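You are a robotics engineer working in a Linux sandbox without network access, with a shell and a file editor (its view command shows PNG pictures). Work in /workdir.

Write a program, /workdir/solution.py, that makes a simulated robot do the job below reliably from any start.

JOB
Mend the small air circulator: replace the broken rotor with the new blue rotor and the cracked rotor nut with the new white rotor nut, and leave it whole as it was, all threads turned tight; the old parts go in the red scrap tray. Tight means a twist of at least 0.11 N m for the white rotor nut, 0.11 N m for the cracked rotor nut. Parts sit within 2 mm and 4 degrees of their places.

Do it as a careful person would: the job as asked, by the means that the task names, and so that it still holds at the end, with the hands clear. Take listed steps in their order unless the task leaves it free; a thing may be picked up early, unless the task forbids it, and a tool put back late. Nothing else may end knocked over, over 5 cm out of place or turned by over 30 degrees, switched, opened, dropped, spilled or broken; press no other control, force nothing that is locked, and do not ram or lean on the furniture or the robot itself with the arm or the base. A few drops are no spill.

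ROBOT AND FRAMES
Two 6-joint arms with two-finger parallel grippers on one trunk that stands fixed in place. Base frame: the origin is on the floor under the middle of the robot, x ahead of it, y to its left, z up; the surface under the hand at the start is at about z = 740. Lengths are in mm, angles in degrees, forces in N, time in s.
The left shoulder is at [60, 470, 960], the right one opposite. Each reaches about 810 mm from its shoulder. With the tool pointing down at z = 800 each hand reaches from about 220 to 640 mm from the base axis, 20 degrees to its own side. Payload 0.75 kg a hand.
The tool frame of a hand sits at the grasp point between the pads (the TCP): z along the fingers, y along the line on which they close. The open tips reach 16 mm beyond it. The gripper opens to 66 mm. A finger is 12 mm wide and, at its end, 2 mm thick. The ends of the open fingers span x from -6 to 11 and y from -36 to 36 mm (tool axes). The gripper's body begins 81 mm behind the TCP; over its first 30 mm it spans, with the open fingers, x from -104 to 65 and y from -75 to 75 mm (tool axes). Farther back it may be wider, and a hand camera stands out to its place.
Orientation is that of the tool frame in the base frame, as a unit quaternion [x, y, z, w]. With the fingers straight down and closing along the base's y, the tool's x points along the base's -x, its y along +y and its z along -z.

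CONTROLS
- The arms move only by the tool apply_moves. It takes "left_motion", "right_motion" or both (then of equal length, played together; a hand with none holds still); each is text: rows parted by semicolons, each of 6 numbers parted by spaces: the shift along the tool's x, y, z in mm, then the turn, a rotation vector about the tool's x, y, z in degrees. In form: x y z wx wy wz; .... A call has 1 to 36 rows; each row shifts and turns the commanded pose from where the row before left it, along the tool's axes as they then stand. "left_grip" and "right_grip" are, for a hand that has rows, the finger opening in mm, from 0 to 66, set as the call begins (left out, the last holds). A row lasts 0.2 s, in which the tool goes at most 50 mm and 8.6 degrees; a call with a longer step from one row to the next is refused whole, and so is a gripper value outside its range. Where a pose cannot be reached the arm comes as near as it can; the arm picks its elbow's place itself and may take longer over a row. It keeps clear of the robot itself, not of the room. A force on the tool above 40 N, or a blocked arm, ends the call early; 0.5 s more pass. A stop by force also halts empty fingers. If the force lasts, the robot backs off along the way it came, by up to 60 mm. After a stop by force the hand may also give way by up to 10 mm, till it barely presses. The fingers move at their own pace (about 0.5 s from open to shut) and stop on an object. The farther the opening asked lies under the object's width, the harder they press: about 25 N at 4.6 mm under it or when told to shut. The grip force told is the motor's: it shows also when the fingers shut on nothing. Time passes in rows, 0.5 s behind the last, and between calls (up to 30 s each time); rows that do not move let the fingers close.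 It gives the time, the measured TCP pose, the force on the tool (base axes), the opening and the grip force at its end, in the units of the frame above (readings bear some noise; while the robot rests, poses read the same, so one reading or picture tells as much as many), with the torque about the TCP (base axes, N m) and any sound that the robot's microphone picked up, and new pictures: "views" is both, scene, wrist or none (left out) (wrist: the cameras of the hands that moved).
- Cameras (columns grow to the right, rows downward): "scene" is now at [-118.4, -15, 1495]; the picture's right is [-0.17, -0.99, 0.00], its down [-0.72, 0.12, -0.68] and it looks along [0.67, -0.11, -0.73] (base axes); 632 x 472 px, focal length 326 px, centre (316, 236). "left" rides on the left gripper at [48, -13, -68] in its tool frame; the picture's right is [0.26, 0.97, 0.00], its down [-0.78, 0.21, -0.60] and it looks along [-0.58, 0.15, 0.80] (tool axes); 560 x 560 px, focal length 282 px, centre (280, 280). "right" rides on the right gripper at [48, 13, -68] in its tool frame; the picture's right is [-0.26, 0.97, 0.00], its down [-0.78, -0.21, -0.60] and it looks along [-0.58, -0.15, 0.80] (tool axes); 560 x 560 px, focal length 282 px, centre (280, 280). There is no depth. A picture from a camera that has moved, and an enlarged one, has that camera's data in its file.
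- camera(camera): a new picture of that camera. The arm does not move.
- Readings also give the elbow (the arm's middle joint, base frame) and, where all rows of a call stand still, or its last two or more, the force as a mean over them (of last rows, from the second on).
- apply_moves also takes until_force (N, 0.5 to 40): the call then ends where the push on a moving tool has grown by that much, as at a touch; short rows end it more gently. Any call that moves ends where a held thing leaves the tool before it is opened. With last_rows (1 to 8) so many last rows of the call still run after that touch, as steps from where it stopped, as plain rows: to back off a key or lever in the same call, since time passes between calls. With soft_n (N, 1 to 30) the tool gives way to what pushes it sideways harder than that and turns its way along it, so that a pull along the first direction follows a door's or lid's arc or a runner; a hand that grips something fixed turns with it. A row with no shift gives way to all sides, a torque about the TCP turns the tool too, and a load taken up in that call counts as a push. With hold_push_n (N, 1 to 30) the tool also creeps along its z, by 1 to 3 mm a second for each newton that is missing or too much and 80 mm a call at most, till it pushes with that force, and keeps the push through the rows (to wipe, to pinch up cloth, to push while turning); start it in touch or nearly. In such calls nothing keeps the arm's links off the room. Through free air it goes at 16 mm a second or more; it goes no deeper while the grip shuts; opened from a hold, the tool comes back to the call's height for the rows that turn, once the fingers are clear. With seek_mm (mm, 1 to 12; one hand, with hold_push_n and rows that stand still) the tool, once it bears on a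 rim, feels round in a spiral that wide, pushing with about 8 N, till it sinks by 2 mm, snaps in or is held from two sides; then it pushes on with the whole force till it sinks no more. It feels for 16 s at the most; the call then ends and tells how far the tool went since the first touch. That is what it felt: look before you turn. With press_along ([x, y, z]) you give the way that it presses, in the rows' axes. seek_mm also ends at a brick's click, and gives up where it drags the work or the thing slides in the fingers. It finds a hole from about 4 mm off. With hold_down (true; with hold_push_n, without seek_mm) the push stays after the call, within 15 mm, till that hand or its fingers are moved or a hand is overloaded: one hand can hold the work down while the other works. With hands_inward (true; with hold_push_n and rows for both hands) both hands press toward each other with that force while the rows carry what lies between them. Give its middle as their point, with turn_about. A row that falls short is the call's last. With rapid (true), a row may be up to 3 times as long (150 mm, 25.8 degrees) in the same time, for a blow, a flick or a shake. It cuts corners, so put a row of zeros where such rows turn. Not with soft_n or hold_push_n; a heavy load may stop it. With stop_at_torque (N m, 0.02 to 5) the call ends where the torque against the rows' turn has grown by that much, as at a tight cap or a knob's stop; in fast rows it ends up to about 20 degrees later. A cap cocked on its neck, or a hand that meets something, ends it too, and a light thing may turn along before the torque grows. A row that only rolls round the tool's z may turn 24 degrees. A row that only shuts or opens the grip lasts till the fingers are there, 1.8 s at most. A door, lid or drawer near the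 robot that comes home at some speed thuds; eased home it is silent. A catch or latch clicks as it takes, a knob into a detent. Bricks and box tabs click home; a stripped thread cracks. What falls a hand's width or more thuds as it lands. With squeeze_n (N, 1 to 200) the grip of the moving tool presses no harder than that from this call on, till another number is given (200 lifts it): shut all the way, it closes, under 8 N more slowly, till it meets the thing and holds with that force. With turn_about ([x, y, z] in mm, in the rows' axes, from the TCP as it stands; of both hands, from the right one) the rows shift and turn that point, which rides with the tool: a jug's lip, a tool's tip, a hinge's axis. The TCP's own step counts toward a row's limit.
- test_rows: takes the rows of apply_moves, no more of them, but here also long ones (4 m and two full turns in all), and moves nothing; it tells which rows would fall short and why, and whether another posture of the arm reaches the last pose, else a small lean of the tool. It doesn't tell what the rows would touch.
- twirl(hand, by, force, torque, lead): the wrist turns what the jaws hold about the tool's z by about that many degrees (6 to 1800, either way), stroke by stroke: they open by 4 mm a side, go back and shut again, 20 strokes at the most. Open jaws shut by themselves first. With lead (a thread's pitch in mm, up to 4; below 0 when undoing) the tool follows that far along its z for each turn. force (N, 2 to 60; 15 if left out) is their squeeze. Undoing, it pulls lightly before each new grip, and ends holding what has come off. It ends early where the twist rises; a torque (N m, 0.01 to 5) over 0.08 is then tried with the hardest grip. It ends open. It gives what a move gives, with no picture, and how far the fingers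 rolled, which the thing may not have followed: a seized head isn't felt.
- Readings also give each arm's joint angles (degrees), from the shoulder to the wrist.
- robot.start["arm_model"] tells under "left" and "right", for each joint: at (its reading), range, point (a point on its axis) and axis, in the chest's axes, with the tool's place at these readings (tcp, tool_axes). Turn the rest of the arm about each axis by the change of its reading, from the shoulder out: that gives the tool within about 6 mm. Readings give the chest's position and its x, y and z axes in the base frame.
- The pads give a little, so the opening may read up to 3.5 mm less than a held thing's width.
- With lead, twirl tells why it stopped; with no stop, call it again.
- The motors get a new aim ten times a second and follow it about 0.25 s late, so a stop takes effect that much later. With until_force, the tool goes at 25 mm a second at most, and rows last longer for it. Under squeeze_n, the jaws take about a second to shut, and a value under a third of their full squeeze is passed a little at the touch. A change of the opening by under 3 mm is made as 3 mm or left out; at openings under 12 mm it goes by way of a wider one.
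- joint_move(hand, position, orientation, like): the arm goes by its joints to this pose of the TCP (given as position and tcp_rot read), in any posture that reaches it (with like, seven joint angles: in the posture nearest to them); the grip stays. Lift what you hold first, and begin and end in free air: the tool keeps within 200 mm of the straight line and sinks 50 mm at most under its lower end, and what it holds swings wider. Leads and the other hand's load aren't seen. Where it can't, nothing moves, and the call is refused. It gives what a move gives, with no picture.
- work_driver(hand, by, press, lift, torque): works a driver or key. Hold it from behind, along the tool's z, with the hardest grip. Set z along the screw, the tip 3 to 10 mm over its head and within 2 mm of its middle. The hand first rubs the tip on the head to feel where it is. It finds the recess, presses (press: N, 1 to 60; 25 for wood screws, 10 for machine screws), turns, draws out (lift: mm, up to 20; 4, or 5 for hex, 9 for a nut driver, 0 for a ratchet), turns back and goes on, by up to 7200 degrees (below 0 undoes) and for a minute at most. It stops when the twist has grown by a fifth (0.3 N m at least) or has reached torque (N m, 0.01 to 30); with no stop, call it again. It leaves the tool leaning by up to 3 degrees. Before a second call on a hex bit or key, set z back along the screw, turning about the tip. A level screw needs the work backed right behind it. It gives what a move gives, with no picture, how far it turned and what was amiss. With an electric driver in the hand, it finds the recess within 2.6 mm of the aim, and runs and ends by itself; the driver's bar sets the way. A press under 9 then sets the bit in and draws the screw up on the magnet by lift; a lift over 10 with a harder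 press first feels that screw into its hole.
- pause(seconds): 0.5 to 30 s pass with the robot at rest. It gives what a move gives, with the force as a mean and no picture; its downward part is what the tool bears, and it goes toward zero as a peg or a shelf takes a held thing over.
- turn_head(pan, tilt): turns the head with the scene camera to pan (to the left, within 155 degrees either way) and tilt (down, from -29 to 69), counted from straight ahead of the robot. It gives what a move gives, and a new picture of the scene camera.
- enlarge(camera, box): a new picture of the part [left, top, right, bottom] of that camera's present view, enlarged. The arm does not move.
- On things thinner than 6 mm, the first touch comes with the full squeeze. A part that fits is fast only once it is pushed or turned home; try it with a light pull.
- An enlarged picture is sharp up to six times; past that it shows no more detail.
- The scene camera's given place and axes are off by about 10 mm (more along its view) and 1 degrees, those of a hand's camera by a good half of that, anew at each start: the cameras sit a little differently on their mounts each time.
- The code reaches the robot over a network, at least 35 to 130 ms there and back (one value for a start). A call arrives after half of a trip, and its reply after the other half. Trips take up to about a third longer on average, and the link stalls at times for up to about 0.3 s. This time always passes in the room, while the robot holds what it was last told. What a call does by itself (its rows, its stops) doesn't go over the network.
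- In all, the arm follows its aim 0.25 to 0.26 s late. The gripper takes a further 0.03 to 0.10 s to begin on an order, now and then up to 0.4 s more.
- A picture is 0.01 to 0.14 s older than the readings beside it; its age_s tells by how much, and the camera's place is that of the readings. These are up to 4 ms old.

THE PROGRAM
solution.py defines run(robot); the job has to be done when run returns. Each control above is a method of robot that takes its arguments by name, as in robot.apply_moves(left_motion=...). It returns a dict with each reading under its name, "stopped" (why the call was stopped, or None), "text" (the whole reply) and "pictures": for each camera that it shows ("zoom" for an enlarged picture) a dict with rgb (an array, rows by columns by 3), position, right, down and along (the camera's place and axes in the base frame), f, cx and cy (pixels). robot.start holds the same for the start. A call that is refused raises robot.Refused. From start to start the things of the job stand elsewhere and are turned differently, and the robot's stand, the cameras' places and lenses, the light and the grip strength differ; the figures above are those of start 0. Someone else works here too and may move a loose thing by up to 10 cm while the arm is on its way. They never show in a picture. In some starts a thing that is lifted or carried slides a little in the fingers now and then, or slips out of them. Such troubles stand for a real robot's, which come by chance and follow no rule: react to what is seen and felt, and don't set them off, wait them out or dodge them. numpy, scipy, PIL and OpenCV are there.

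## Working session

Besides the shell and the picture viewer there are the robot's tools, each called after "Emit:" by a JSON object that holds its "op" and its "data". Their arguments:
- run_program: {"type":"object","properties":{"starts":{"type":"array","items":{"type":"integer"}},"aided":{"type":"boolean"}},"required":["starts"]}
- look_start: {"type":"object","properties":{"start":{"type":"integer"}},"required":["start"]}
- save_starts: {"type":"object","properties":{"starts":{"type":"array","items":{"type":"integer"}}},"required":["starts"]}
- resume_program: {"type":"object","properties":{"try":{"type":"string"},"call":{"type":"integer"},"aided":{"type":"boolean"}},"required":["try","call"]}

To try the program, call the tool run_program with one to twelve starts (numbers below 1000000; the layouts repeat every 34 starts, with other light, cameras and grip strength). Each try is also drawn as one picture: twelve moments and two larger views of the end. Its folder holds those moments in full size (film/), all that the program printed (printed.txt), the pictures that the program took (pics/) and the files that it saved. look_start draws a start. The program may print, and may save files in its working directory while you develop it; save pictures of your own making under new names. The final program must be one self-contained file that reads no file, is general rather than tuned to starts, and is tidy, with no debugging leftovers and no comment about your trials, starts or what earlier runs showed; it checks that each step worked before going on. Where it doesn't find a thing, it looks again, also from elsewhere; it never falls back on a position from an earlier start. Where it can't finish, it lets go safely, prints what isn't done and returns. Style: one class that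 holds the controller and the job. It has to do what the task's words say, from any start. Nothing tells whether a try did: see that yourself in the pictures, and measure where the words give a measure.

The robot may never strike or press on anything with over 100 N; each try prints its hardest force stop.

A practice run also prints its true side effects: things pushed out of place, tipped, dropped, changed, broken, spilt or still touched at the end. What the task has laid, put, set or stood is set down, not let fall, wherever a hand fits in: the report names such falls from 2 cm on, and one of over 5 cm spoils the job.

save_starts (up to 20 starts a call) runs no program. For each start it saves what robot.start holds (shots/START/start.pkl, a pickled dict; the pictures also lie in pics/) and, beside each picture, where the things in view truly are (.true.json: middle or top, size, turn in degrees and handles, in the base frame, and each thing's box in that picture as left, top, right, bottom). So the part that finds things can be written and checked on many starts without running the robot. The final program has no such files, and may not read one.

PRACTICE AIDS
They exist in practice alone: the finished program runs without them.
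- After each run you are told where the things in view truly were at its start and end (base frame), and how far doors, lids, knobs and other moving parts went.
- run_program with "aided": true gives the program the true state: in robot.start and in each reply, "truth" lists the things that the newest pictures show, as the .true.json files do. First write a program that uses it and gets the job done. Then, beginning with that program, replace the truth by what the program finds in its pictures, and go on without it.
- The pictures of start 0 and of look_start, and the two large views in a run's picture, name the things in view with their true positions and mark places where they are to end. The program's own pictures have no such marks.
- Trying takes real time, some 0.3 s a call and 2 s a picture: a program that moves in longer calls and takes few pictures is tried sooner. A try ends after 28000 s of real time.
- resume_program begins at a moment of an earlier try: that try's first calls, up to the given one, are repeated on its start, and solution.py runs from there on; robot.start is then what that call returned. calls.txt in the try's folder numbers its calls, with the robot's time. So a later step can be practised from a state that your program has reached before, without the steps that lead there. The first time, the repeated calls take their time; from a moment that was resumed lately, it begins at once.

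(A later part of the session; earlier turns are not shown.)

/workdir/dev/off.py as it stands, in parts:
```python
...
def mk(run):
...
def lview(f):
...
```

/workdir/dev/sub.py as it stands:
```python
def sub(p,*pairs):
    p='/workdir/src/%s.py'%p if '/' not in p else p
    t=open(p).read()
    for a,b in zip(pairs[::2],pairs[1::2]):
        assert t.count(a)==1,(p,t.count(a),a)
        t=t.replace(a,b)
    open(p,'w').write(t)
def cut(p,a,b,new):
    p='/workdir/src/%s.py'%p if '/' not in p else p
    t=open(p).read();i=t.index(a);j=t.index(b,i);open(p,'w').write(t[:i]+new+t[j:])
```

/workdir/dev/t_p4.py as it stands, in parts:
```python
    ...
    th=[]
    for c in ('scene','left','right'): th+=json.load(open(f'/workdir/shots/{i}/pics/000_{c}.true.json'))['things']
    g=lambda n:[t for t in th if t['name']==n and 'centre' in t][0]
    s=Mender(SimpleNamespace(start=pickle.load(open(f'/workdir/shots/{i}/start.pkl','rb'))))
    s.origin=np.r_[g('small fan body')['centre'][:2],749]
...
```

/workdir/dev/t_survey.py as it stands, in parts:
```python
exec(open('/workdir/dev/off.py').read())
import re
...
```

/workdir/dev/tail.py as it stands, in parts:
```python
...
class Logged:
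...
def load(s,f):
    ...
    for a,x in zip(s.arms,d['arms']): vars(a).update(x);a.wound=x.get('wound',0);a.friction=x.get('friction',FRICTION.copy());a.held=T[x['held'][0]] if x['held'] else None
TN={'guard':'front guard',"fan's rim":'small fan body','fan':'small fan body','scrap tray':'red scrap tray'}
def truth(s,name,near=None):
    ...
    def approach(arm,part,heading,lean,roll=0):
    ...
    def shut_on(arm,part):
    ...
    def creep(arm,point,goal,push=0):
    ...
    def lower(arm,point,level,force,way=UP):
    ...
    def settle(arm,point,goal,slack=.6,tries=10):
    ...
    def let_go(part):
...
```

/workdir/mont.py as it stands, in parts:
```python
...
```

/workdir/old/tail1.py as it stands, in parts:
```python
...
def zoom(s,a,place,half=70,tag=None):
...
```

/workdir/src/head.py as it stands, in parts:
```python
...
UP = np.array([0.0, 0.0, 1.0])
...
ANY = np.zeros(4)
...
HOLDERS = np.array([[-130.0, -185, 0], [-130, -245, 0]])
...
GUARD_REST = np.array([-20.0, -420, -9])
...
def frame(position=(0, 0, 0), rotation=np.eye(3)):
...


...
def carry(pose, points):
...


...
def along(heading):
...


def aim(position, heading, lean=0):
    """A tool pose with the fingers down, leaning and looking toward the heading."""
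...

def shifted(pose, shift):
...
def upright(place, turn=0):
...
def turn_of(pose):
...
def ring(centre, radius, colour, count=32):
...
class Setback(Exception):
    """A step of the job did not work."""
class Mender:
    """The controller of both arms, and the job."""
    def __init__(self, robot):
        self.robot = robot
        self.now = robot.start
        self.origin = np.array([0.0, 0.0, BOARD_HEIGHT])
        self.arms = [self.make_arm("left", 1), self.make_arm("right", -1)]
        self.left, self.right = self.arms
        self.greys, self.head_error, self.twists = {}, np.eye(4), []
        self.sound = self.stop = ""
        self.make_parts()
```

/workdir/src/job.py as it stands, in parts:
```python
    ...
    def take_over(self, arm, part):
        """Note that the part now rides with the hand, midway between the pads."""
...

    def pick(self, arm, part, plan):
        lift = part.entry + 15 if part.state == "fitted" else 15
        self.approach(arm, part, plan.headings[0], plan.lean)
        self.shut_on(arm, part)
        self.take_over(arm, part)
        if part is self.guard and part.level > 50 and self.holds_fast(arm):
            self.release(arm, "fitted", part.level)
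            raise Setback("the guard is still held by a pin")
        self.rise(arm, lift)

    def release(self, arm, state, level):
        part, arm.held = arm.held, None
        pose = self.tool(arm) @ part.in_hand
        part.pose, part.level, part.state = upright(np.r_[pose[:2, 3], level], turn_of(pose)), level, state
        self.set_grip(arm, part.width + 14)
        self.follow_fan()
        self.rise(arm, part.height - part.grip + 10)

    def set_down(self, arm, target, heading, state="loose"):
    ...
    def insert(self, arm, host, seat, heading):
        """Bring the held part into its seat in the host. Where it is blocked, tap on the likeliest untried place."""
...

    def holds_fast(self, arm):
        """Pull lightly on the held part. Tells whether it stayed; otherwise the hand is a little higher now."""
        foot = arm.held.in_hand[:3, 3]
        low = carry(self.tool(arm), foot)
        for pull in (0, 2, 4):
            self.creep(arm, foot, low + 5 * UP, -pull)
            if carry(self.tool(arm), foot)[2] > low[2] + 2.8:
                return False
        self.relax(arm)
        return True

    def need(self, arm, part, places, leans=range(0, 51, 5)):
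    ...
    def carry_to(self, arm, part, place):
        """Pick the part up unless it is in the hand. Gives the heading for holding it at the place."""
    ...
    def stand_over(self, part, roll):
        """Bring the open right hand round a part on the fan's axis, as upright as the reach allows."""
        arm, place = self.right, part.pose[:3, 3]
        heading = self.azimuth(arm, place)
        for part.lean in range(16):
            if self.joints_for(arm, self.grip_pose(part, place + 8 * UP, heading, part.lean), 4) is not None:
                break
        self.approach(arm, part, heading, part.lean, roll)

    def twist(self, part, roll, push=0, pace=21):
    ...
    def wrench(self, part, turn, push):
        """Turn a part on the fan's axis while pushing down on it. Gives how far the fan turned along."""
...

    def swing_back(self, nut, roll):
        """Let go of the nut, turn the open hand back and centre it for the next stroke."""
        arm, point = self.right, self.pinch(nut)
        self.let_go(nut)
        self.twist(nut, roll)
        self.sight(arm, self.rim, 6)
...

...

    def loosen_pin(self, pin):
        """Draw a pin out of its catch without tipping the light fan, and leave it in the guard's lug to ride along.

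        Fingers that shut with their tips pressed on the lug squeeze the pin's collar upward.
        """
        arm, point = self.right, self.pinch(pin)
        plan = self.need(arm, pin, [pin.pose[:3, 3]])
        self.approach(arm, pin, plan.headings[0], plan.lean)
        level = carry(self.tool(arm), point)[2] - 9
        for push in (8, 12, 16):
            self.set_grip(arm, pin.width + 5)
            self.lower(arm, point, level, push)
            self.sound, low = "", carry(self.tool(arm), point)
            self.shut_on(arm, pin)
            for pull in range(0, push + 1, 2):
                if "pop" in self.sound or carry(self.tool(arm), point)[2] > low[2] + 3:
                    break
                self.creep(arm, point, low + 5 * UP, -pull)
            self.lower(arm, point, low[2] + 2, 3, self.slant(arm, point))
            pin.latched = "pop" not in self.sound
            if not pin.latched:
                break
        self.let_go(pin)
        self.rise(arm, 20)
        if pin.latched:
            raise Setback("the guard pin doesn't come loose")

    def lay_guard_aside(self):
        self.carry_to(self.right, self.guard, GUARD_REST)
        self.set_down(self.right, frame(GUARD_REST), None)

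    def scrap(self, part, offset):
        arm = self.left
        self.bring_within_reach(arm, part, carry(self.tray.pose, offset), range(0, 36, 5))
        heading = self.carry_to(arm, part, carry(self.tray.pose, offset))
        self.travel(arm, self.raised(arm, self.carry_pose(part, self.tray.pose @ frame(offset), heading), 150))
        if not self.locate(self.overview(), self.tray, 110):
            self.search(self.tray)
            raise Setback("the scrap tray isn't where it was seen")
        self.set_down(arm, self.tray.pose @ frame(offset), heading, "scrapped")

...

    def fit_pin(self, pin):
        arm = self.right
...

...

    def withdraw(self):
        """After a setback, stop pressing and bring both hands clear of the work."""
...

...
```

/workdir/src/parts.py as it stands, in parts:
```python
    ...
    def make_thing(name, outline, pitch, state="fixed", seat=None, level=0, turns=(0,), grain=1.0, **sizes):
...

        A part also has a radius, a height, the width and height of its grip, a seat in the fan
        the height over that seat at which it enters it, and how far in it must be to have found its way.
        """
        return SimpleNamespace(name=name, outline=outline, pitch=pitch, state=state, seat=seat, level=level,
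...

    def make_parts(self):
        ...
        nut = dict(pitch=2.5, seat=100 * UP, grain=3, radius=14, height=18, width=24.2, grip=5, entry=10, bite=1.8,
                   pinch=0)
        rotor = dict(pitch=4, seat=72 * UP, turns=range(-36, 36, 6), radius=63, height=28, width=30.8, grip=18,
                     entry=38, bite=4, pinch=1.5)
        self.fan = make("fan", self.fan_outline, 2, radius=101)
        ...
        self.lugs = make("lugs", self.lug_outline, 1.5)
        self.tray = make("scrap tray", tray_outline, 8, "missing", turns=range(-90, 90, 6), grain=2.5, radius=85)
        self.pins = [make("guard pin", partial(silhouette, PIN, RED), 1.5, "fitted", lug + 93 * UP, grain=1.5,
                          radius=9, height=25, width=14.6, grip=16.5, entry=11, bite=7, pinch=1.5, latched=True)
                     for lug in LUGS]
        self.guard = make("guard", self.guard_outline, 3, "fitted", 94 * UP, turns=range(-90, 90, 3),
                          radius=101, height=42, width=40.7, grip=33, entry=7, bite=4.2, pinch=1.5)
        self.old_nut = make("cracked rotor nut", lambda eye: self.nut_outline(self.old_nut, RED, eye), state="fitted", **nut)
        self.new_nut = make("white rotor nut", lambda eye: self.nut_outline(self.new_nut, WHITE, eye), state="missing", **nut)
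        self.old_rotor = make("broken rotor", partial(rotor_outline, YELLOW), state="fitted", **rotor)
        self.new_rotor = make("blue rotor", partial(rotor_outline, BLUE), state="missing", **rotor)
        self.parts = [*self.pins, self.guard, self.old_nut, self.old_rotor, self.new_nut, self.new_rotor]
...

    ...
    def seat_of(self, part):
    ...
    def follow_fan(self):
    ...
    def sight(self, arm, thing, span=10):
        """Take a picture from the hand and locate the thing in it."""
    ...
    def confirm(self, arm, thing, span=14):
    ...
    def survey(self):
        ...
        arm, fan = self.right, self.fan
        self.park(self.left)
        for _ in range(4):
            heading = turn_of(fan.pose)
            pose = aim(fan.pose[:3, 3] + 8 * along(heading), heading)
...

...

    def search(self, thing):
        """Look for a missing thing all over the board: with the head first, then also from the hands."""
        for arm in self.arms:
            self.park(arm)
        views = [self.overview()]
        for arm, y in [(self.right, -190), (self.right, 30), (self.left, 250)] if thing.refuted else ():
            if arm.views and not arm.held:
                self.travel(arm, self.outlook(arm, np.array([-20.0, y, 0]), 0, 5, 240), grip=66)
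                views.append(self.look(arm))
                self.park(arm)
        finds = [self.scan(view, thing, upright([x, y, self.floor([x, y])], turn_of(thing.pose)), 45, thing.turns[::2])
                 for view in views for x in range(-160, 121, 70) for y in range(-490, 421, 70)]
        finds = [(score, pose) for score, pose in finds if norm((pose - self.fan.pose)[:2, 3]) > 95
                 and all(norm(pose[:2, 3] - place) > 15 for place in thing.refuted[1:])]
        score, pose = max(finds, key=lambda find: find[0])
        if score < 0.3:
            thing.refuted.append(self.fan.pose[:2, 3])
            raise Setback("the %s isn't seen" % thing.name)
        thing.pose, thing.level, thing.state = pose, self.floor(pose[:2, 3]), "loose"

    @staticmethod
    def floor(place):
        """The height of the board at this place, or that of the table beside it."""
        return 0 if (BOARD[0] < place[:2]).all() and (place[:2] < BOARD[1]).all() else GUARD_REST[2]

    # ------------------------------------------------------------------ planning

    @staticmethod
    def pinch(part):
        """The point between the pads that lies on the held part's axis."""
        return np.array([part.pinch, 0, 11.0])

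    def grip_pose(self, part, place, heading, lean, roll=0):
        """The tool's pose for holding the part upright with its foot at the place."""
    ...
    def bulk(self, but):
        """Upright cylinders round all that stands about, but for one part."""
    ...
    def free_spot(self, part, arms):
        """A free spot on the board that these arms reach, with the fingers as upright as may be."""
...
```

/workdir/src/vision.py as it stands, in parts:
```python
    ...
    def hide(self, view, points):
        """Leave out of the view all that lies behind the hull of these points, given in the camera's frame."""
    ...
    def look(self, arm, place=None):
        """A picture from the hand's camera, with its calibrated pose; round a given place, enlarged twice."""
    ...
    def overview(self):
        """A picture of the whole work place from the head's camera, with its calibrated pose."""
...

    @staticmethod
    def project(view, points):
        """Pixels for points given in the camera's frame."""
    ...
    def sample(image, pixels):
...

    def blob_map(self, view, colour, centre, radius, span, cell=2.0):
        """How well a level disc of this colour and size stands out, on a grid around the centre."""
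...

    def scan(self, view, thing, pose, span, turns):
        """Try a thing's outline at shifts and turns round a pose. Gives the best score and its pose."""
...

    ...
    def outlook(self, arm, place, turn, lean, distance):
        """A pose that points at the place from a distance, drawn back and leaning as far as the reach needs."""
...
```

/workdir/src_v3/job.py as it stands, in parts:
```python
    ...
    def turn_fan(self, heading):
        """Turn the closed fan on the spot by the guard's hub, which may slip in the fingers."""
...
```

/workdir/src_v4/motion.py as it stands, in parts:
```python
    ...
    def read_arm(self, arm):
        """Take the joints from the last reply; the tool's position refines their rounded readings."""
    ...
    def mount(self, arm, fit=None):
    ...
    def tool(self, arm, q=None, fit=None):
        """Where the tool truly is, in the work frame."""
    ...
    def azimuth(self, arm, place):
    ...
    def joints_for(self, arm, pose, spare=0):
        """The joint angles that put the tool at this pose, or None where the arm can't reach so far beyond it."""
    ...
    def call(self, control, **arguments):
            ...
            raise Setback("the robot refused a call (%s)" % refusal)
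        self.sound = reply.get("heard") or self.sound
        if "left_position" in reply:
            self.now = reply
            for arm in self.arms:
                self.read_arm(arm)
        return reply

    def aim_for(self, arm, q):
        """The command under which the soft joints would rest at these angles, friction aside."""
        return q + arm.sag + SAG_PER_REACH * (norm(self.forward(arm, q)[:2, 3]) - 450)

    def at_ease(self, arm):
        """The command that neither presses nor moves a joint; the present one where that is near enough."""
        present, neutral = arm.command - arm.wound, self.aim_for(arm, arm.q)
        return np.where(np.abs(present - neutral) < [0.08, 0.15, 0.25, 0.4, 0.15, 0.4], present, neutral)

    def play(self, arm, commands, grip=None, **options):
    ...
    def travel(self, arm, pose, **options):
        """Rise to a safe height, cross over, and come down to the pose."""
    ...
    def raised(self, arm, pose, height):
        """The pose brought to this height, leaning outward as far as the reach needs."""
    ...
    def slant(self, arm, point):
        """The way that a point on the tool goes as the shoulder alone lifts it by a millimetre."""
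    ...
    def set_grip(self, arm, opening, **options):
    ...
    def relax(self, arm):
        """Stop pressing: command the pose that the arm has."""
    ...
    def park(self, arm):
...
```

```bash
cd /workdir && cat > /tmp/e2.py <<'EOF'
exec(open('/workdir/dev/sub.py').read())
sub('head','self.sound = self.stop = ""','self.stop = ""')
sub('motion','''        self.sound = reply.get("heard") or self.sound
        if "left_position" in reply:
            self.now = reply
            for arm in self.arms:
                self.read_arm(arm)
        return reply
''','''        if "left_position" in reply:
            self.now = reply
            for arm in self.arms:
                self.read_arm(arm)
        for sound in (reply.get("heard") or "").split(", "):
            if sound in ("pop", "snap"):
                self.hear_catch(sound == "snap")
        return reply

    def hear_catch(self, latched):
        """A pin's catch was heard: that of the pin at the right hand, else it is unknown which."""
        near = [pin for pin in self.pins if norm((self.seat_of(pin) - self.tool(self.right)[:3, 3])[:2]) < 30]
        for pin in near or [pin for pin in self.pins if pin.latched != latched]:
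            pin.latched = latched if near else None
''')
cut('job','    def pick(self','    def release(','''    def pick(self, arm, part, plan):
        lift = part.entry + 15 if part.state == "fitted" else 15
        self.approach(arm, part, plan.headings[0], plan.lean)
        self.shut_on(arm, part)
        self.take_over(arm, part)
        if part is self.guard and part.level > 50 and self.holds_fast(arm, 6):
            self.release(arm, "fitted", part.level)
            for pin in self.pins:
                pin.latched = None
            raise Setback("the guard is still held by a pin")
        self.rise(arm, lift)

''')
sub('job','def holds_fast(self, arm):','def holds_fast(self, arm, force=4):','for pull in (0, 2, 4):','for pull in range(0, force + 1, 2):',
'''    def swing_back(''','''    def turn_fan(self, wanted):
        """Turn the closed fan by the guard's hub while a turn is wanted; should the hub slip, bear some of its weight."""
        for pull in (1, 2, 3, 4, 4):
            if wanted():
                self.wrench(self.guard, wanted() + np.copysign(3, wanted()), -pull)
        if wanted():
            raise Setback("the fan doesn't turn on its board")

    def turn_to_reach(self, pin):
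        """The turn of the fan that an upright hand needs to reach the pin."""
        for turn in sorted(range(-90, 91, 3), key=abs):
            fan = self.fan.pose @ upright(0, turn)
            pose = self.grip_pose(pin, carry(fan, pin.seat), turn_of(fan), 0)
            if self.joints_for(self.right, pose, 10 if turn else 3) is not None:
                return turn
        raise Setback("the guard pin is out of reach")

    def turn_to_start(self):
        return -turn_of(self.fan.pose) if abs(turn_of(self.fan.pose)) > 8 else 0

    def swing_back(''')
cut('job','    def loosen_pin(','    def scrap(','''    def loosen_pin(self, pin):
        """Draw a pin out of its catch, and leave it standing in the guard's lug to ride along."""
        for push, pull in [(8, 0), (12, 0), (10, 4), (16, 8), (12, 8)] if pin.latched is not False else ():
            self.turn_fan(partial(self.turn_to_reach, pin))
            self.squeeze_pin(pin, push, pull)
            if not pin.latched:
                pin.latched = False
                return
        if pin.latched:
            raise Setback("the guard pin doesn't come loose")

    def squeeze_pin(self, pin, push, most):
        """Upright fingers that shut with their tips pressed on the lug squeeze the pin's collar upward.

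        A pull on top of that must stay light, or the fan would tip.
        """
        arm, point = self.right, self.pinch(pin)
        self.park(self.left)
        self.approach(arm, pin, turn_of(self.fan.pose), 0)
        self.set_grip(arm, pin.width + 5)
        self.lower(arm, point, pin.level + 13, push)
        low = carry(self.tool(arm), point)
        self.shut_on(arm, pin)
        for pull in range(0, most + 1, 2):
            if pin.latched and carry(self.tool(arm), point)[2] < low[2] + 2:
                self.creep(arm, point, low + 4 * UP, -pull)
        rise = self.lower(arm, point, low[2] + 1.5, 3, self.slant(arm, point)) - low[2]
        if rise > 3.5:
            pin.pose = shifted(pin.pose, (rise + 1) * UP)
            self.take_over(arm, pin)
            self.stand_pin(pin)
        else:
            self.let_go(pin)
            self.rise(arm, 20)

    def stand_pin(self, pin):
        """Put a pin that has come out back into its lug."""
        self.insert(self.right, self.fan, pin.seat, self.carry_to(self.right, pin, self.seat_of(pin)))
        self.release(self.right, "fitted", pin.seat[2])

    def lay_guard_aside(self):
        for pin in self.pins if self.guard.state == "fitted" else ():
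            self.loosen_pin(pin)
        self.carry_to(self.right, self.guard, GUARD_REST)
        self.set_down(self.right, frame(GUARD_REST), None)

''')
cut('job','    def fit_pin(','    def withdraw(','''    def fasten_guard(self):
        for _ in range(2):
            for pin in self.pins[::-1]:
                if pin.state != "fitted":
                    self.stand_pin(pin)
                if not pin.latched:
                    self.press_pin(pin)
            self.turn_fan(self.turn_to_start)

    def press_pin(self, pin):
        """Press the pin with the shut fingertips till its catch is heard, or it bears more than any catch would."""
        arm, top, tip = self.right, self.seat_of(pin) + 24.5 * UP, np.array([3.0, 0, 16])
        plan = self.need(arm, pin, [self.seat_of(pin)])
        pose = aim(top, plan.headings[0], plan.lean) @ frame(-tip)
        self.travel(arm, self.raised(arm, pose, pose[2, 3] + 14), grip=pin.width + 14)
        self.confirm(arm, self.fan)
        if not self.sight(arm, pin, 4):
            raise Setback("the guard pin isn't seen standing in its lug")
        self.set_grip(arm, 0)
        self.settle(arm, tip, pin.pose[:3, 3] + 30 * UP, 1, 5)
        for force in (8, 16, 26):
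            if not pin.latched:
                height = self.lower(arm, tip, top[2] - 4, force)
                pin.latched = pin.latched or force > 20 and self.now["right_wrist_force"][2] > 15 and height < top[2] + 2
        self.relax(arm)
        self.rise(arm, 20)
        if not pin.latched:
            raise Setback("the guard pin doesn't snap home")

    def steps(self):
        return [("finding the fan and the parts", self.prepare),
                ("taking off the guard", self.lay_guard_aside),
                ("unscrewing the cracked nut", self.unscrew),
                ("putting the cracked nut in the tray", partial(self.scrap, self.old_nut, [-75, 0, 4])),
                ("putting the broken rotor in the tray", partial(self.scrap, self.old_rotor, [30, 0, 4])),
                ("fitting the blue rotor", self.fit_rotor),
                ("setting the white nut on the shaft", self.start_nut),
                ("screwing the white nut tight", self.screw_on),
                ("fitting the guard", self.fit_guard),
                ("pressing the guard pins home", self.fasten_guard)]

''')
sub('job','''        self.approach(arm, part, heading, part.lean, roll)
''','''        self.park(self.left)
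        self.approach(arm, part, heading, part.lean, roll)
''')
EOF
python3 /tmp/e2.py && grep -n "sound" src/*.py; cat > dev/t_plan.py <<'EOF'
exec(open('/workdir/dev/off.py').read())
import json
seen=set()
for i in range(34):
    th=[]
    for c in ('scene','left','right'): th+=json.load(open(f'/workdir/shots/{i}/pics/000_{c}.true.json'))['things']
    g=lambda n:[t for t in th if t['name']==n and 'centre' in t][0]
    s=Mender(SimpleNamespace(start=pickle.load(open(f'/workdir/shots/{i}/start.pkl','rb'))))
    s.origin=np.r_[g('small fan body')['centre'][:2],749]
    for t,n in((s.new_nut,'white rotor nut'),(s.new_rotor,'blue rotor'),(s.tray,'red scrap tray')):
        t.pose=upright(np.r_[np.array(g(n)['centre'][:2])-s.origin[:2],0],g(n)['yaw']+90);t.state='loose'
    s.park=lambda a:0
    o='%d R%d'%(i,norm((s.fan.pose-s.mount(s.right))[:2,3]))
    for p in s.pins:
        t=s.turn_to_reach(p);o+=' t%d'%t;s.fan.pose=upright(0,t+3*np.sign(t));s.follow_fan()
    L=lambda d:getattr(d,'lean',None)
    o+=' pr %s'%[L(s.plan(s.right,p,[p.pose[:3,3]])) for p in s.pins]
    o+=' g %s'%L(s.plan(s.right,s.guard,[s.guard.pose[:3,3],GUARD_REST]))
    s.guard.state='loose';s.guard.pose=upright(GUARD_REST);s.guard.level=-9
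    s.approach=lambda *a:0;s.stand_over(s.old_nut,0);o+=' sw%d'%s.old_nut.lean
    for p in(s.old_nut,s.old_rotor):
        s.right.held=p if p is s.old_nut else None;p.lean=0
        try: sp=s.free_spot(p,s.arms);o+=' spot %s %s'%(sp[:2].astype(int),[L(s.plan(a,p,[sp])) for a in s.arms])
        except Setback: o+=' NOSPOT'
    for p in(s.new_rotor,s.new_nut):
        d=s.plan(s.right,p,[p.pose[:3,3],s.seat_of(p)],range(0,21,5))
        o+=' | '+('dir %d h%d'%(d.lean,d.headings[0]-s.azimuth(s.right,p.pose[:3,3])) if d else 'relay %s'%[L(s.plan(a,p,[p.pose[:3,3]])) for a in s.arms])
        p.state='fitted'
    print(o.replace('  ',' ').replace(', ',','))
EOF
python3 dev/t_plan.py
```

```text
src/motion.py:94:        for sound in (reply.get("heard") or "").split(", "):
src/motion.py:95:            if sound in ("pop", "snap"):
src/motion.py:96:                self.hear_catch(sound == "snap")
0 R472 t0 t0 pr [0,0] g 0 sw0 spot [-160 230] [0,0] spot [-160 190] [0,0] | dir 10 h0 | dir 0 h105
1 R527 t0 t21 pr [0,5] g 0 sw0 spot [-160  80] [0,0] spot [-160  80] [0,0] | relay [0,35] | dir 0 h-105
2 R499 t0 t0 pr [0,0] g 0 sw0 spot [-160 180] [0,0] spot [-160 180] [0,0] | dir 20 h0 | dir 0 h0
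3 R459 t0 t0 pr [0,0] g 0 sw0 spot [-160 180] [0,0] spot [-160 180] [0,0] | dir 10 h0 | dir 0 h0
4 R516 t0 t0 pr [0,0] g 0 sw0 spot [-160 230] [0,0] spot [-160 190] [5,0] | relay [None,25] | dir 0 h-15
5 R529 t0 t15 pr [0,5] g 0 sw0 spot [-160 130] [0,0] spot [-160 130] [0,0] | relay [15,None] | dir 0 h15
6 R527 t0 t21 pr [0,5] g 0 sw0 spot [-160  80] [0,0] spot [-160  80] [0,0] | relay [0,35] | dir 0 h15
7 R597 t0 t69 pr [25,0] g 15 sw5 spot [-160  30] [0,0] spot [-160  90] [0,5] | relay [0,None] | dir 10 h-30
8 R529 t0 t15 pr [0,5] g 0 sw0 spot [-160 130] [0,0] spot [-160  70] [5,0] | relay [15,None] | dir 0 h45
9 R459 t0 t0 pr [0,0] g 0 sw0 spot [-160 180] [0,0] spot [-160 180] [0,0] | dir 10 h0 | dir 0 h-120
10 R529 t0 t15 pr [0,5] g 0 sw0 spot [-160 130] [0,0] spot [-160 130] [0,0] | relay [15,None] | dir 0 h30
11 R491 t0 t0 pr [0,0] g 0 sw0 spot [-160 130] [0,0] spot [-160  90] [0,0] | dir 10 h0 | dir 0 h30
12 R516 t0 t0 pr [0,0] g 0 sw0 spot [-160 230] [0,0] spot [-160 190] [5,0] | relay [None,25] | dir 0 h-75
13 R527 t0 t21 pr [0,5] g 0 sw0 spot [-160  80] [0,0] spot [-160  80] [0,0] | relay [0,35] | dir 0 h-15
14 R429 t0 t0 pr [0,0] g 0 sw0 spot [-160 230] [0,0] spot [-160 190] [0,0] | dir 0 h45 | dir 0 h15
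15 R527 t0 t21 pr [0,5] g 0 sw0 spot [-160  80] [0,0] spot [-160  80] [0,0] | relay [0,35] | dir 0 h-15
16 R529 t0 t15 pr [0,5] g 0 sw0 spot [-160 130] [0,0] spot [-160 130] [0,0] | relay [15,None] | dir 0 h-15
17 R541 t0 t18 pr [0,0] g 0 sw0 spot [-160 180] [0,0] spot [-160 180] [0,0] | relay [35,35] | dir 0 h75
18 R529 t0 t15 pr [0,5] g 0 sw0 spot [-160 130] [0,0] spot [-160 130] [0,0] | relay [15,None] | dir 0 h15
19 R527 t0 t21 pr [0,5] g 0 sw0 spot [-160  80] [0,0] spot [-160  80] [0,0] | relay [0,35] | dir 0 h0
20 R562 t0 t42 pr [5,5] g 0 sw0 spot [-160  80] [0,0] spot [-160  80] [0,0] | relay [0,None] | dir 5 h-30
21 R459 t0 t0 pr [0,0] g 0 sw0 spot [-160 180] [0,0] spot [-160 180] [0,0] | dir 10 h0 | dir 0 h30
22 R541 t0 t18 pr [0,0] g 0 sw0 spot [-160 180] [0,0] spot [-160 180] [0,0] | relay [35,35] | dir 0 h75
23 R459 t0 t0 pr [0,0] g 0 sw0 spot [-160 180] [0,0] spot [-160 180] [0,0] | dir 10 h0 | dir 10 h0
24 R499 t0 t0 pr [0,0] g 0 sw0 spot [-160 180] [0,0] spot [-160 180] [0,0] | dir 20 h0 | dir 0 h15
25 R527 t0 t21 pr [0,5] g 0 sw0 spot [-160  80] [0,0] spot [-160  80] [0,0] | relay [0,35] | dir 0 h30
26 R597 t0 t69 pr [25,0] g 15 sw5 spot [-160  30] [0,0] spot [-160  90] [0,5] | relay [0,None] | dir 10 h0
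27 R529 t0 t15 pr [0,5] g 0 sw0 spot [-160 130] [0,0] spot [-160 130] [0,0] | relay [15,None] | dir 0 h29
28 R562 t0 t42 pr [5,5] g 0 sw0 spot [-160  80] [0,0] spot [-160  80] [0,0] | relay [10,None] | dir 5 h60
29 R527 t0 t21 pr [0,5] g 0 sw0 spot [-160  80] [0,0] spot [-160  80] [0,0] | relay [0,35] | dir 0 h-15
30 R584 t0 t42 pr [15,0] g 10 sw2 spot [-160 180] [5,0] spot [-160 180] [5,5] | relay [35,35] | dir 5 h75
31 R569 t0 t39 pr [10,5] g 5 sw0 spot [-160 130] [0,0] spot [-160 100] [5,0] | relay [10,30] | dir 5 h0
32 R529 t0 t15 pr [0,5] g 0 sw0 spot [-160 130] [0,0] spot [-160 130] [0,0] | relay [15,None] | dir 0 h0
33 R597 t0 t69 pr [25,0] g 15 sw5 spot [-160  80] [0,0] spot [-160 130] [0,15] | relay [0,None] | dir 10 h-15
```

```bash
cd /workdir && grep -n -E "search|NOLOC|While|LOSE" runs/057_start11/out.txt runs/057_start28/out.txt | sed 's/  */ /g' | cut -c5-190; ls runs/057_start11/pics | grep -E "zoom.png" | wc -l; python3 - <<'EOF'
import json,glob
for f in sorted(glob.glob('/workdir/runs/057_start11/pics/*zoom.json')):
    d=json.load(open(f))
    if d['position'][2]>1400: print(f[-14:],d['f'],end='; ')
EOF
```

```text
/057_start11/out.txt:2:190/0.92 163/0.78 273/0.91 83/0.87 76/0.99 67/0.64 66/1.00 128/1.00 93/1.00 212/0.90 337/0.91 133/0.85 NO50/0.38 search white rotor nut [-142.5 -80. 0. ] y0.0 t0.0
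/057_start11/out.txt:3: search blue rotor [-46. 186. 0.] y24.0 t0.0 T [-49, 191, 0] y187 t0
/057_start11/out.txt:4: search scrap tray [-20. 350. 0.] y-6.0 t0.0 T [-20, 354, 0] y0 t0
/057_start11/out.txt:90: 289 NOLOC cracked rotor nut h2 s0.03 o0 [-191.8 135.1 -0.1] y66.4 t0.0 T [-147, 45, 0] y-36 t0
/057_start11/out.txt:92:While putting the cracked nut in the tray: the cracked rotor nut isn't where it was seen.
/057_start11/out.txt:93: search cracked rotor nut [-145. 45. 0.] y66.4 t0.0 T [-147, 45, 0] y-36 t0
/057_start28/out.txt:2:194/0.93 171/0.83 279/0.91 91/0.92 77/1.00 72/0.66 73/1.00 128/1.00 118/1.00 201/0.85 330/0.90 112/0.84 NO46/0.37 search white rotor nut [ 17.5 -140. 0. ] y0.0 t0.
/057_start28/out.txt:3: search blue rotor [ 50. 174. 0.] y-24.0 t0.0 T [50, 174, 0] y0 t0
/057_start28/out.txt:4: search scrap tray [-20. 350. 0.] y-6.0 t0.0 T [-20, 354, 0] y0 t0
/057_start28/out.txt:118: 374 NOLOC blue rotor h8 s0.07 o2 [ 19.8 166.6 -1.5] y-38.5 t0.4 T [-36, 136, 0] y0 t0
/057_start28/out.txt:120:While fitting the blue rotor: the blue rotor isn't where it was seen.
/057_start28/out.txt:121: search blue rotor [-36. 136. 0.] y-24.0 t0.0 T [-36, 136, 0] y0 t0
/057_start28/out.txt:203:While fitting the second guard pin: the fingers didn't close on the guard pin.
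/057_start28/out.txt:205: 679 NOLOC guard pin h11 s0.29 o0 [-138.2 -188.9 1.1] y21.4 t0.0 T [-128, -247, 1] y28 t0
/057_start28/out.txt:207:While fitting the second guard pin: the guard pin isn't where it was seen.
/057_start28/out.txt:208: search guard pin [ 26. 376.5 0. ] y21.4 t0.0 T [-556, -261, -755] y226 t81 [-128, -247, 1] y28 t0
/057_start28/out.txt:210:While fitting the second guard pin: the right hand finds no way to hold the guard pin.
/057_start28/out.txt:212:While fitting the second guard pin: the right hand finds no way to hold the guard pin.
35
/007_zoom.json 434.8; /076_zoom.json 434.8; /077_zoom.json 434.8; /078_zoom.json 434.8; /338_zoom.json 434.8; /372_zoom.json 434.8; /417_zoom.json 434.8; 
```

```bash
cd /workdir && python3 mont.py 2 1.0 runs/057_start11/pics/076_zoom.png runs/057_start11/pics/338_zoom.png; python3 -c "
from PIL import Image;print(Image.open('/workdir/runs/057_start11/pics/076_zoom.png').size)"
```

```text
(632, 472)
```

View /workdir/pics/m.png

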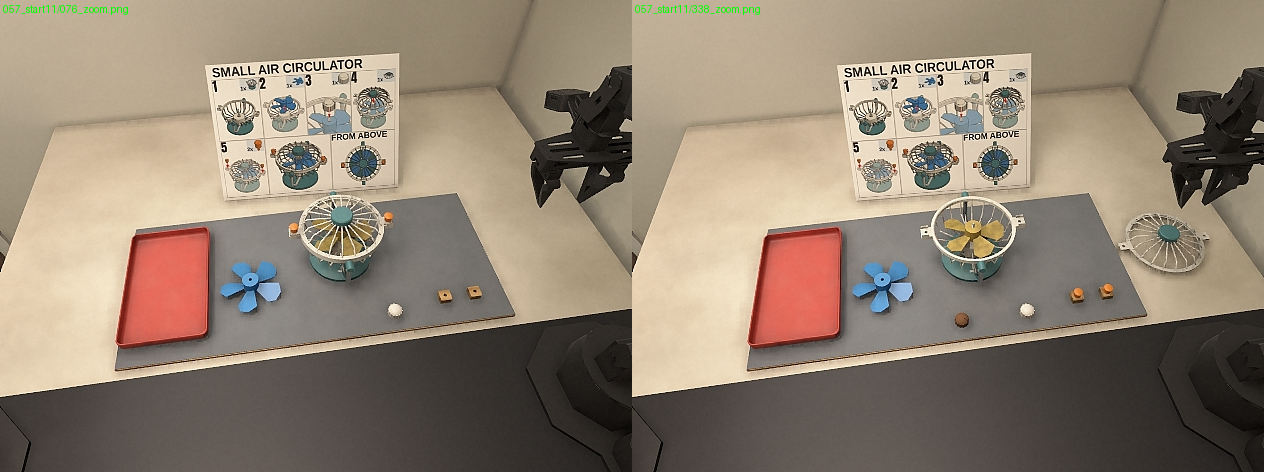

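```bash
cd /workdir && cat > dev/t_tint.py <<'EOF'
exec(open('/workdir/dev/off.py').read())
import collections
R=collections.defaultdict(list)
H={'white rotor nut':12,'cracked rotor nut':12,'blue rotor':26,'broken rotor':26,'front guard':40,'guard pin':20,'red scrap tray':4}
for d in sorted(glob.glob('/workdir/runs/05[57]_*')):
    try: s,L=mk(d[14:])
    except Exception: continue
    t0=[np.r_[t['centre'][:2],749] for t in L[0][2]['truth'] if t['name']=='small fan body']
    if not t0: continue
    for f in sorted(glob.glob(d+'/o_*scrap_tray.jpg')):
        n=int(f.split('/o_')[1][:3]);dd,v=lview(d+'/o_%03d.pkl'%n)
        if n>=len(L): continue
        def tint(p):
            c=s.sample(v.image,s.project(v,carry(inv(v.pose),p+np.array([[[x,y,0] for x in(-4,0,4) for y in(-4,0,4)]]))))[0,:,:3]
            c=np.median(c,axis=0)+.08;return np.r_[np.log(c[0]/c[1]),np.log(c[2]/c[1]),c[1]]
        for t in L[n][2]['truth']:
            if t['name'] in H and 'centre' in t:
                p=np.r_[t['centre'][:2],t['foot_top_z'][0]]-t0[0]
                if p[2]<10 or t['name']=='broken rotor' and p[2]<80: R[t['name']].append(tint(p+H[t['name']]*UP))
        R['table'].append(tint(np.array([-20,-540,-9])));R['holder'].append(tint(HOLDERS[0]+[-7,0,12]));R['base'].append(tint(np.array([-45,30,10])))
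np.set_printoptions(precision=2)
for k,x in R.items(): print(k,len(x),*np.percentile(x,[10,50,90],axis=0).T)
EOF
python3 dev/t_tint.py; grep -h -c "left the tool" runs/05[5-9]_*/out.txt | sort | uniq -c; grep -E "left the tool|LOSE" runs/0[45]*/out.txt | cut -c6-150 | sed 's/  */ /g' | head -20
```

```text
blue rotor 31 [-0.43 -0.37 -0.34] [0.25 0.26 0.27] [1.36 1.42 1.46]
front guard 31 [-0.37 -0.36 -0.19] [-0.01  0.    0.01] [0.67 0.99 1.07]
white rotor nut 31 [-0.    0.02  0.04] [-0.07 -0.06 -0.04] [1.85 1.98 2.05]
guard pin 62 [0.39 0.44 0.47] [-0.7  -0.63 -0.55] [1.16 1.19 1.23]
broken rotor 16 [0.11 0.12 0.13] [-0.49 -0.46 -0.43] [1.52 1.57 1.59]
red scrap tray 31 [0.61 0.65 0.72] [-0.11 -0.09 -0.07] [0.83 0.89 0.98]
table 31 [0.05 0.06 0.07] [-0.14 -0.12 -0.11] [1.25 1.37 1.47]
holder 31 [0.33 0.42 0.5 ] [-0.5  -0.46 -0.36] [0.64 0.71 0.79]
base 31 [-0.29 -0.25 -0.21] [-0.01  0.    0.01] [1.08 1.12 1.18]
cracked rotor nut 15 [0.34 0.35 0.36] [-0.33 -0.32 -0.3 ] [0.73 0.76 0.8 ]
     26 0
      6 1
040_start5/out.txt: STOP 128 apply_moves stopped in row 6 (right hand): the held thing left the tool; the commanded pose is now the measured one
041_start9/out.txt: STOP 248 apply_moves stopped in row 6 (right hand): the held thing left the tool; the commanded pose is now the measured one
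046_start5/out.txt: STOP 503 apply_moves stopped in row 1 (right hand): the held thing left the tool; the commanded pose is now the measured one
049_start17/out.txt: STOP 103 apply_moves stopped in row 1 (right hand): the held thing left the tool; the commanded pose is now the measured on
049_start26/out.txt: STOP 205 apply_moves stopped in row 1 (right hand): the held thing left the tool; the commanded pose is now the measured on
051_start3/out.txt: STOP 93 apply_moves stopped in row 4 (right hand): the held thing left the tool; the commanded pose is now the measured one
051_start3/out.txt: LOSE guard [ -0. 2.7 113.5] y-0.2 t0.1
051_start3/out.txt: print(' LOSE',arm.held.name,ps(s.tool(arm)@arm.held.in_hand));M.lose(s,arm)
053_start8/out.txt: STOP 58 apply_moves stopped in row 1 (right hand): the held thing left the tool; the commanded pose is now the measured one
055_start7/out.txt: STOP 363 apply_moves stopped in row 9 (right hand): the held thing left the tool; the commanded pose is now the measured one
055_start9/out.txt: STOP 352 apply_moves stopped in row 7 (right hand): the held thing left the tool; the commanded pose is now the measured one
055_start9/out.txt: LOSE blue rotor [ 50.5 178.4 118.4] y-21.5 t2.8
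059_start0/out.txt: STOP 100 apply_moves stopped in row 3 (right hand): the held thing left the tool; the commanded pose is now the measured one
059_start14/out.txt: STOP 117 apply_moves stopped in row 3 (right hand): the held thing left the tool; the commanded pose is now the measured on
059_start2/out.txt: STOP 109 apply_moves stopped in row 3 (right hand): the held thing left the tool; the commanded pose is now the measured one
059_start4/out.txt: STOP 209 apply_moves stopped in row 3 (right hand): the held thing left the tool; the commanded pose is now the measured one
```

```bash
cd /workdir && cat > /tmp/e3.py <<'EOF'
exec(open('/workdir/dev/sub.py').read())
cut('vision','    def blob_map(','    def scan(','''    def level_view(self, view, centre, span, cell):
        """The view laid on a level grid around the centre: its colours, which of them are shown, and their places."""
        steps = np.arange(-int(span / cell), int(span / cell) + 1) * cell
        x, y = np.meshgrid(steps, steps)
        places = np.dstack([x, y, 0 * x]) + centre
        pixels = self.project(view, carry(inv(view.pose), places))
        return self.sample(view.image, pixels), self.shown(view, pixels), places

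    def blob_map(self, view, colour, centre, radius, span, cell):
        """How well a level disc of this colour and size stands out, on a grid around the centre."""
        margin = int(3 * radius / cell)
        colours, shown, places = self.level_view(view, centre, span + margin * cell, cell)
        score = shown * (cv2.GaussianBlur(colours @ colour, (0, 0), 0.55 * radius / cell)
                         - cv2.GaussianBlur(colours @ colour, (0, 0), 1.4 * radius / cell))
        return score[margin:-margin, margin:-margin], places[margin:-margin, margin:-margin]

    def tint_map(self, view, thing, centre, span):
        """How much of the thing's tint there is, however it may lie, on a grid around the centre."""
        colours, shown, places = self.level_view(view, centre + 0.7 * thing.height * UP, span, 2)
        red, green, blue = np.log(colours[..., :3] + 0.08).transpose(2, 0, 1)
        misses = np.dstack([red - green, blue - green, 0.6 * green]) - thing.tint
        return cv2.GaussianBlur(np.exp(-(misses ** 2).sum(-1) / 0.03) * shown, (0, 0), thing.patch / 4), places

''')
cut('parts','    def search(','    @staticmethod\n    def floor','''    def search(self, thing):
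        """Look for a missing thing all over the work place: with the head first, then also from the hands."""
        for arm in self.arms:
            self.park(arm)
        views = [self.overview()]
        for arm, y in [(self.right, -330), (self.right, -110), (self.right, 60), (self.left, 250)]:
            if len(thing.refuted) > 1 and arm.views and not arm.held:
                self.travel(arm, self.outlook(arm, np.array([20.0, y, 0]), 0, 5, 240), grip=66)
                views.append(self.look(arm))
                self.park(arm)
        score, place, view = max((self.likeliest(view, thing) for view in views), key=lambda find: find[0])
        if score < 0.25:
            thing.refuted.append(self.fan.pose[:2, 3])
            raise Setback("the %s isn't seen" % thing.name)
        thing.state, thing.level = "loose", self.floor(place)
        guess = upright(np.r_[place, thing.level], turn_of(thing.pose))
        score, pose = self.scan(view, thing, guess, thing.patch, thing.turns)
        thing.pose = pose if score > 0.3 else guess

    def likeliest(self, view, thing):
        """The best score for the thing's tint in the view, with its place and the view."""
        for x, y, radius, top in [[*self.fan.pose[:2, 3], 75, 104]] + [[x, y, 17, 12] for x, y, _ in HOLDERS]:
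            hull = np.vstack([ring([x, y, z], radius, ANY)[:, :3] for z in (0, top)])
            self.hide(view, carry(inv(view.pose), hull))
        score, places = self.tint_map(view, thing, -30 * along(90), 560)
        score *= (np.abs(places[..., 0]) < 240) & (norm(places[..., :2] - self.fan.pose[:2, 3], axis=-1) > 70)
        for place in thing.refuted[1:]:
            score *= norm(places[..., :2] - place, axis=-1) > 15
        best = np.unravel_index(score.argmax(), score.shape)
        return score[best], places[best][:2], view

''')
sub('parts',
'''        A part also has a radius, a height, the width and height of its grip, a seat in the fan
        the height over that seat at which it enters it, and how far in it must be to have found its way.
''','''        A loose thing also has a radius, a height, and a tint (log of red and of blue over green, and of brightness)
        on a patch of some radius. A part has the width and height of its grip, a seat in the fan,
        the height over that seat at which it enters it, and how far in it must be to have found its way.
''',
'''                   pinch=0)''','''                   pinch=0, patch=12)''',
'''entry=38, bite=4, pinch=1.5)''','''entry=38, bite=4, pinch=1.5, patch=40)''',
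'''grain=2.5, radius=85)''','''grain=2.5, radius=85,
                         height=8, patch=90, tint=(0.65, -0.09, -0.07))''',
'''pinch=1.5, latched=True)''','''pinch=1.5, latched=True,
                          patch=8, tint=(0.44, -0.63, 0.1))''',
'''entry=7, bite=4.2, pinch=1.5)''','''entry=7, bite=4.2, pinch=1.5,
                          patch=24, tint=(-0.36, 0, 0))''',
'''RED, eye), state="fitted", **nut)''','''RED, eye), state="fitted",
                            tint=(0.35, -0.32, -0.17), **nut)''',
'''WHITE, eye), state="missing", **nut)''','''WHITE, eye), state="missing",
                            tint=(0.02, -0.05, 0.41), **nut)''',
'''YELLOW), state="fitted", **rotor)''','''YELLOW), state="fitted", tint=(0.12, -0.46, 0.2), **rotor)''',
'''BLUE), state="missing", **rotor)''','''BLUE), state="missing", tint=(-0.37, 0.27, 0.15), **rotor)''')
EOF
python3 /tmp/e3.py; cat > dev/t_search.py <<'EOF'
exec(open('/workdir/dev/off.py').read())
import collections,copy
R=collections.defaultdict(list)
for d in sorted(glob.glob('/workdir/runs/'+sys.argv[1]+'_*')):
    try: s,L=mk(d[14:])
    except Exception: continue
    t0=[np.r_[t['centre'][:2],749] for t in L[0][2].get('truth',[]) if t['name']=='small fan body']
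    if not t0: continue
    s.park=lambda a:0
    for f in sorted(glob.glob(d+'/o_*scrap_tray.jpg')):
        n=int(f.split('/o_')[1][:3]);dd,v=lview(d+'/o_%03d.pkl'%n)
        if n>=len(L): continue
        T=lambda name:[np.r_[t['centre'][:2],t['foot_top_z'][0]]-t0[0] for t in L[n][2]['truth'] if t['name']==TN.get(name,name) and 'centre' in t]
        if T('fan'): s.fan.pose=frame(T('fan')[0])
        for t in (s.new_nut,s.new_rotor,s.tray,s.guard,s.old_nut,s.old_rotor):
            v.hidden[:]=0;s.overview=lambda:v;t.refuted=[];t.pose=frame()
            if t is s.guard:
                for p in s.pins: p.state='fitted' if sys.argv[1]>'060' else 'loose'
            sc,pl,_=s.likeliest(v,t);tr_=[p for p in T(t.name) if p[2]<10]
            if not tr_: R[t.name+' absent'].append((sc,0,0,d[14:],pl.tolist()));continue
            try: s.search(t);e=norm(t.pose[:2,3]-tr_[0][:2])
            except Setback: e=999
            R[t.name].append((sc,norm(pl-tr_[0][:2]),e,d[14:],pl.tolist()))
np.set_printoptions(precision=2)
for k,x in R.items():
    a=np.array([r[:3] for r in x]);print(k,len(x),*np.percentile(a,[0,50,100],axis=0).T,[r[3:] for r in x if r[2]>15 or 'absent' in k and r[0]>.25][:3])
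EOF
time python3 dev/t_search.py '05[57]'
```

```text
white rotor nut 31 [0.89 0.94 0.98] [226.81 560.52 684.33] [218.4  556.45 684.33] [('055_start0', [-36.0, 476.0]), ('055_start0', [-18.000000000000004, 476.0]), ('055_start17', [-34.0, 464.0])]
blue rotor 31 [0.4  0.52 0.57] [ 9.49 17.03 26.83] [0.   2.   5.83] []
scrap tray 31 [0.4  0.78 0.82] [ 2.   20.88 40.45] [ 0.    4.47 12.65] []
guard 31 [0.4  0.69 0.73] [  1.     2.   575.11] [  1.     2.   571.78] [('055_start4', [200.0, 48.0]), ('057_start30', [-16.000000000000004, -412.0]), ('057_start30', [194.0, 116.0])]
cracked rotor nut absent 16 [0.05 0.09 0.32] [0. 0. 0.] [0. 0. 0.] [('055_start4', [-66.0, -290.0])]
broken rotor absent 31 [0.02 0.04 0.45] [0. 0. 0.] [0. 0. 0.] [('055_start0', [68.0, 398.0]), ('055_start17', [90.0, 414.0]), ('055_start4', [110.0, 320.0])]
cracked rotor nut 15 [0.66 0.73 0.76] [2.24 4.12 6.08] [2.24 4.12 6.08] []
real	0m39.739s
user	0m39.096s
sys	0m1.344s
```

```bash
cd /workdir && cat > /tmp/e4.py <<'EOF'
exec(open('/workdir/dev/sub.py').read())
sub('vision','''        return cv2.GaussianBlur(np.exp(-(misses ** 2).sum(-1) / 0.03) * shown, (0, 0), thing.patch / 4), places
''','''        likeness = np.exp(-(misses ** 2).sum(-1) / 0.03)
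        return (cv2.GaussianBlur(likeness * shown, (0, 0), thing.patch / 4)
                - cv2.GaussianBlur(likeness, (0, 0), thing.patch)), places
''','"""How much of the thing\'s tint there is, however it may lie, on a grid around the centre."""','"""How well a patch of the thing\'s tint stands out, however it may lie, on a grid around the centre."""')
sub('parts','''in [[*self.fan.pose[:2, 3], 75, 104]] + [[x, y, 17, 12] for x, y, _ in HOLDERS]:''','in self.bulk(thing):',
'''        score *= (np.abs(places[..., 0]) < 240) & (norm(places[..., :2] - self.fan.pose[:2, 3], axis=-1) > 70)
''','''        score *= np.abs(places[..., 0]) < 220
''','if score < 0.25:','if score < 0.2:')
sub('/workdir/dev/t_search.py',"""            sc,pl,_=""","""            for o in s.parts[2:]:
                q=[p for p in T(o.name) if p[2]<10]
                o.state='loose' if q and o is not t and (o is s.guard or 'start_only'=='') else 'missing'
                if q: o.pose=frame(q[0]);o.level=q[0][2]
            sc,pl,_=""","r[0]>.25","r[0]>.2")
EOF
python3 /tmp/e4.py; python3 dev/t_search.py '05[57]'
```

```text
white rotor nut 31 [0.45 0.65 0.71] [  1.     2.24 378.11] [  3.04   4.3  376.54] [('057_start30', [-218.0, 162.0]), ('057_start30', [-218.0, 160.0])]
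blue rotor 31 [0.32 0.41 0.46] [ 9.49 18.44 28.07] [0.   2.   7.62] []
scrap tray 31 [0.33 0.63 0.66] [ 2.83 20.88 42.43] [ 2.    4.47 12.17] []
guard 31 [0.34 0.61 0.65] [  1.     2.   575.11] [  1.     2.   571.78] [('055_start4', [200.0, 48.0]), ('057_start30', [-16.000000000000004, -412.0]), ('057_start30', [194.0, 116.0])]
cracked rotor nut absent 16 [0.04 0.07 0.28] [0. 0. 0.] [0. 0. 0.] [('055_start4', [-66.0, -290.0]), ('057_start4', [-102.0, -290.0])]
broken rotor absent 31 [0.01 0.02 0.39] [0. 0. 0.] [0. 0. 0.] [('055_start0', [68.0, 398.0]), ('055_start17', [90.0, 414.0]), ('055_start4', [110.0, 320.0])]
cracked rotor nut 15 [0.59 0.63 0.65] [2.24 4.12 6.08] [2.24 4.12 6.08] []
```

```bash
cd /workdir && ls runs/055_start4/*scrap_tray.jpg runs/057_start30/*scrap_tray.jpg; python3 mont.py 2 1.0 $(ls runs/055_start4/*scrap_tray.jpg | tail -1) $(ls runs/057_start30/*scrap_tray.jpg | tail -1)
```

```text
runs/055_start4/o_325_scrap_tray.jpg
runs/055_start4/o_365_scrap_tray.jpg
runs/057_start30/o_389_scrap_tray.jpg
runs/057_start30/o_434_scrap_tray.jpg
```

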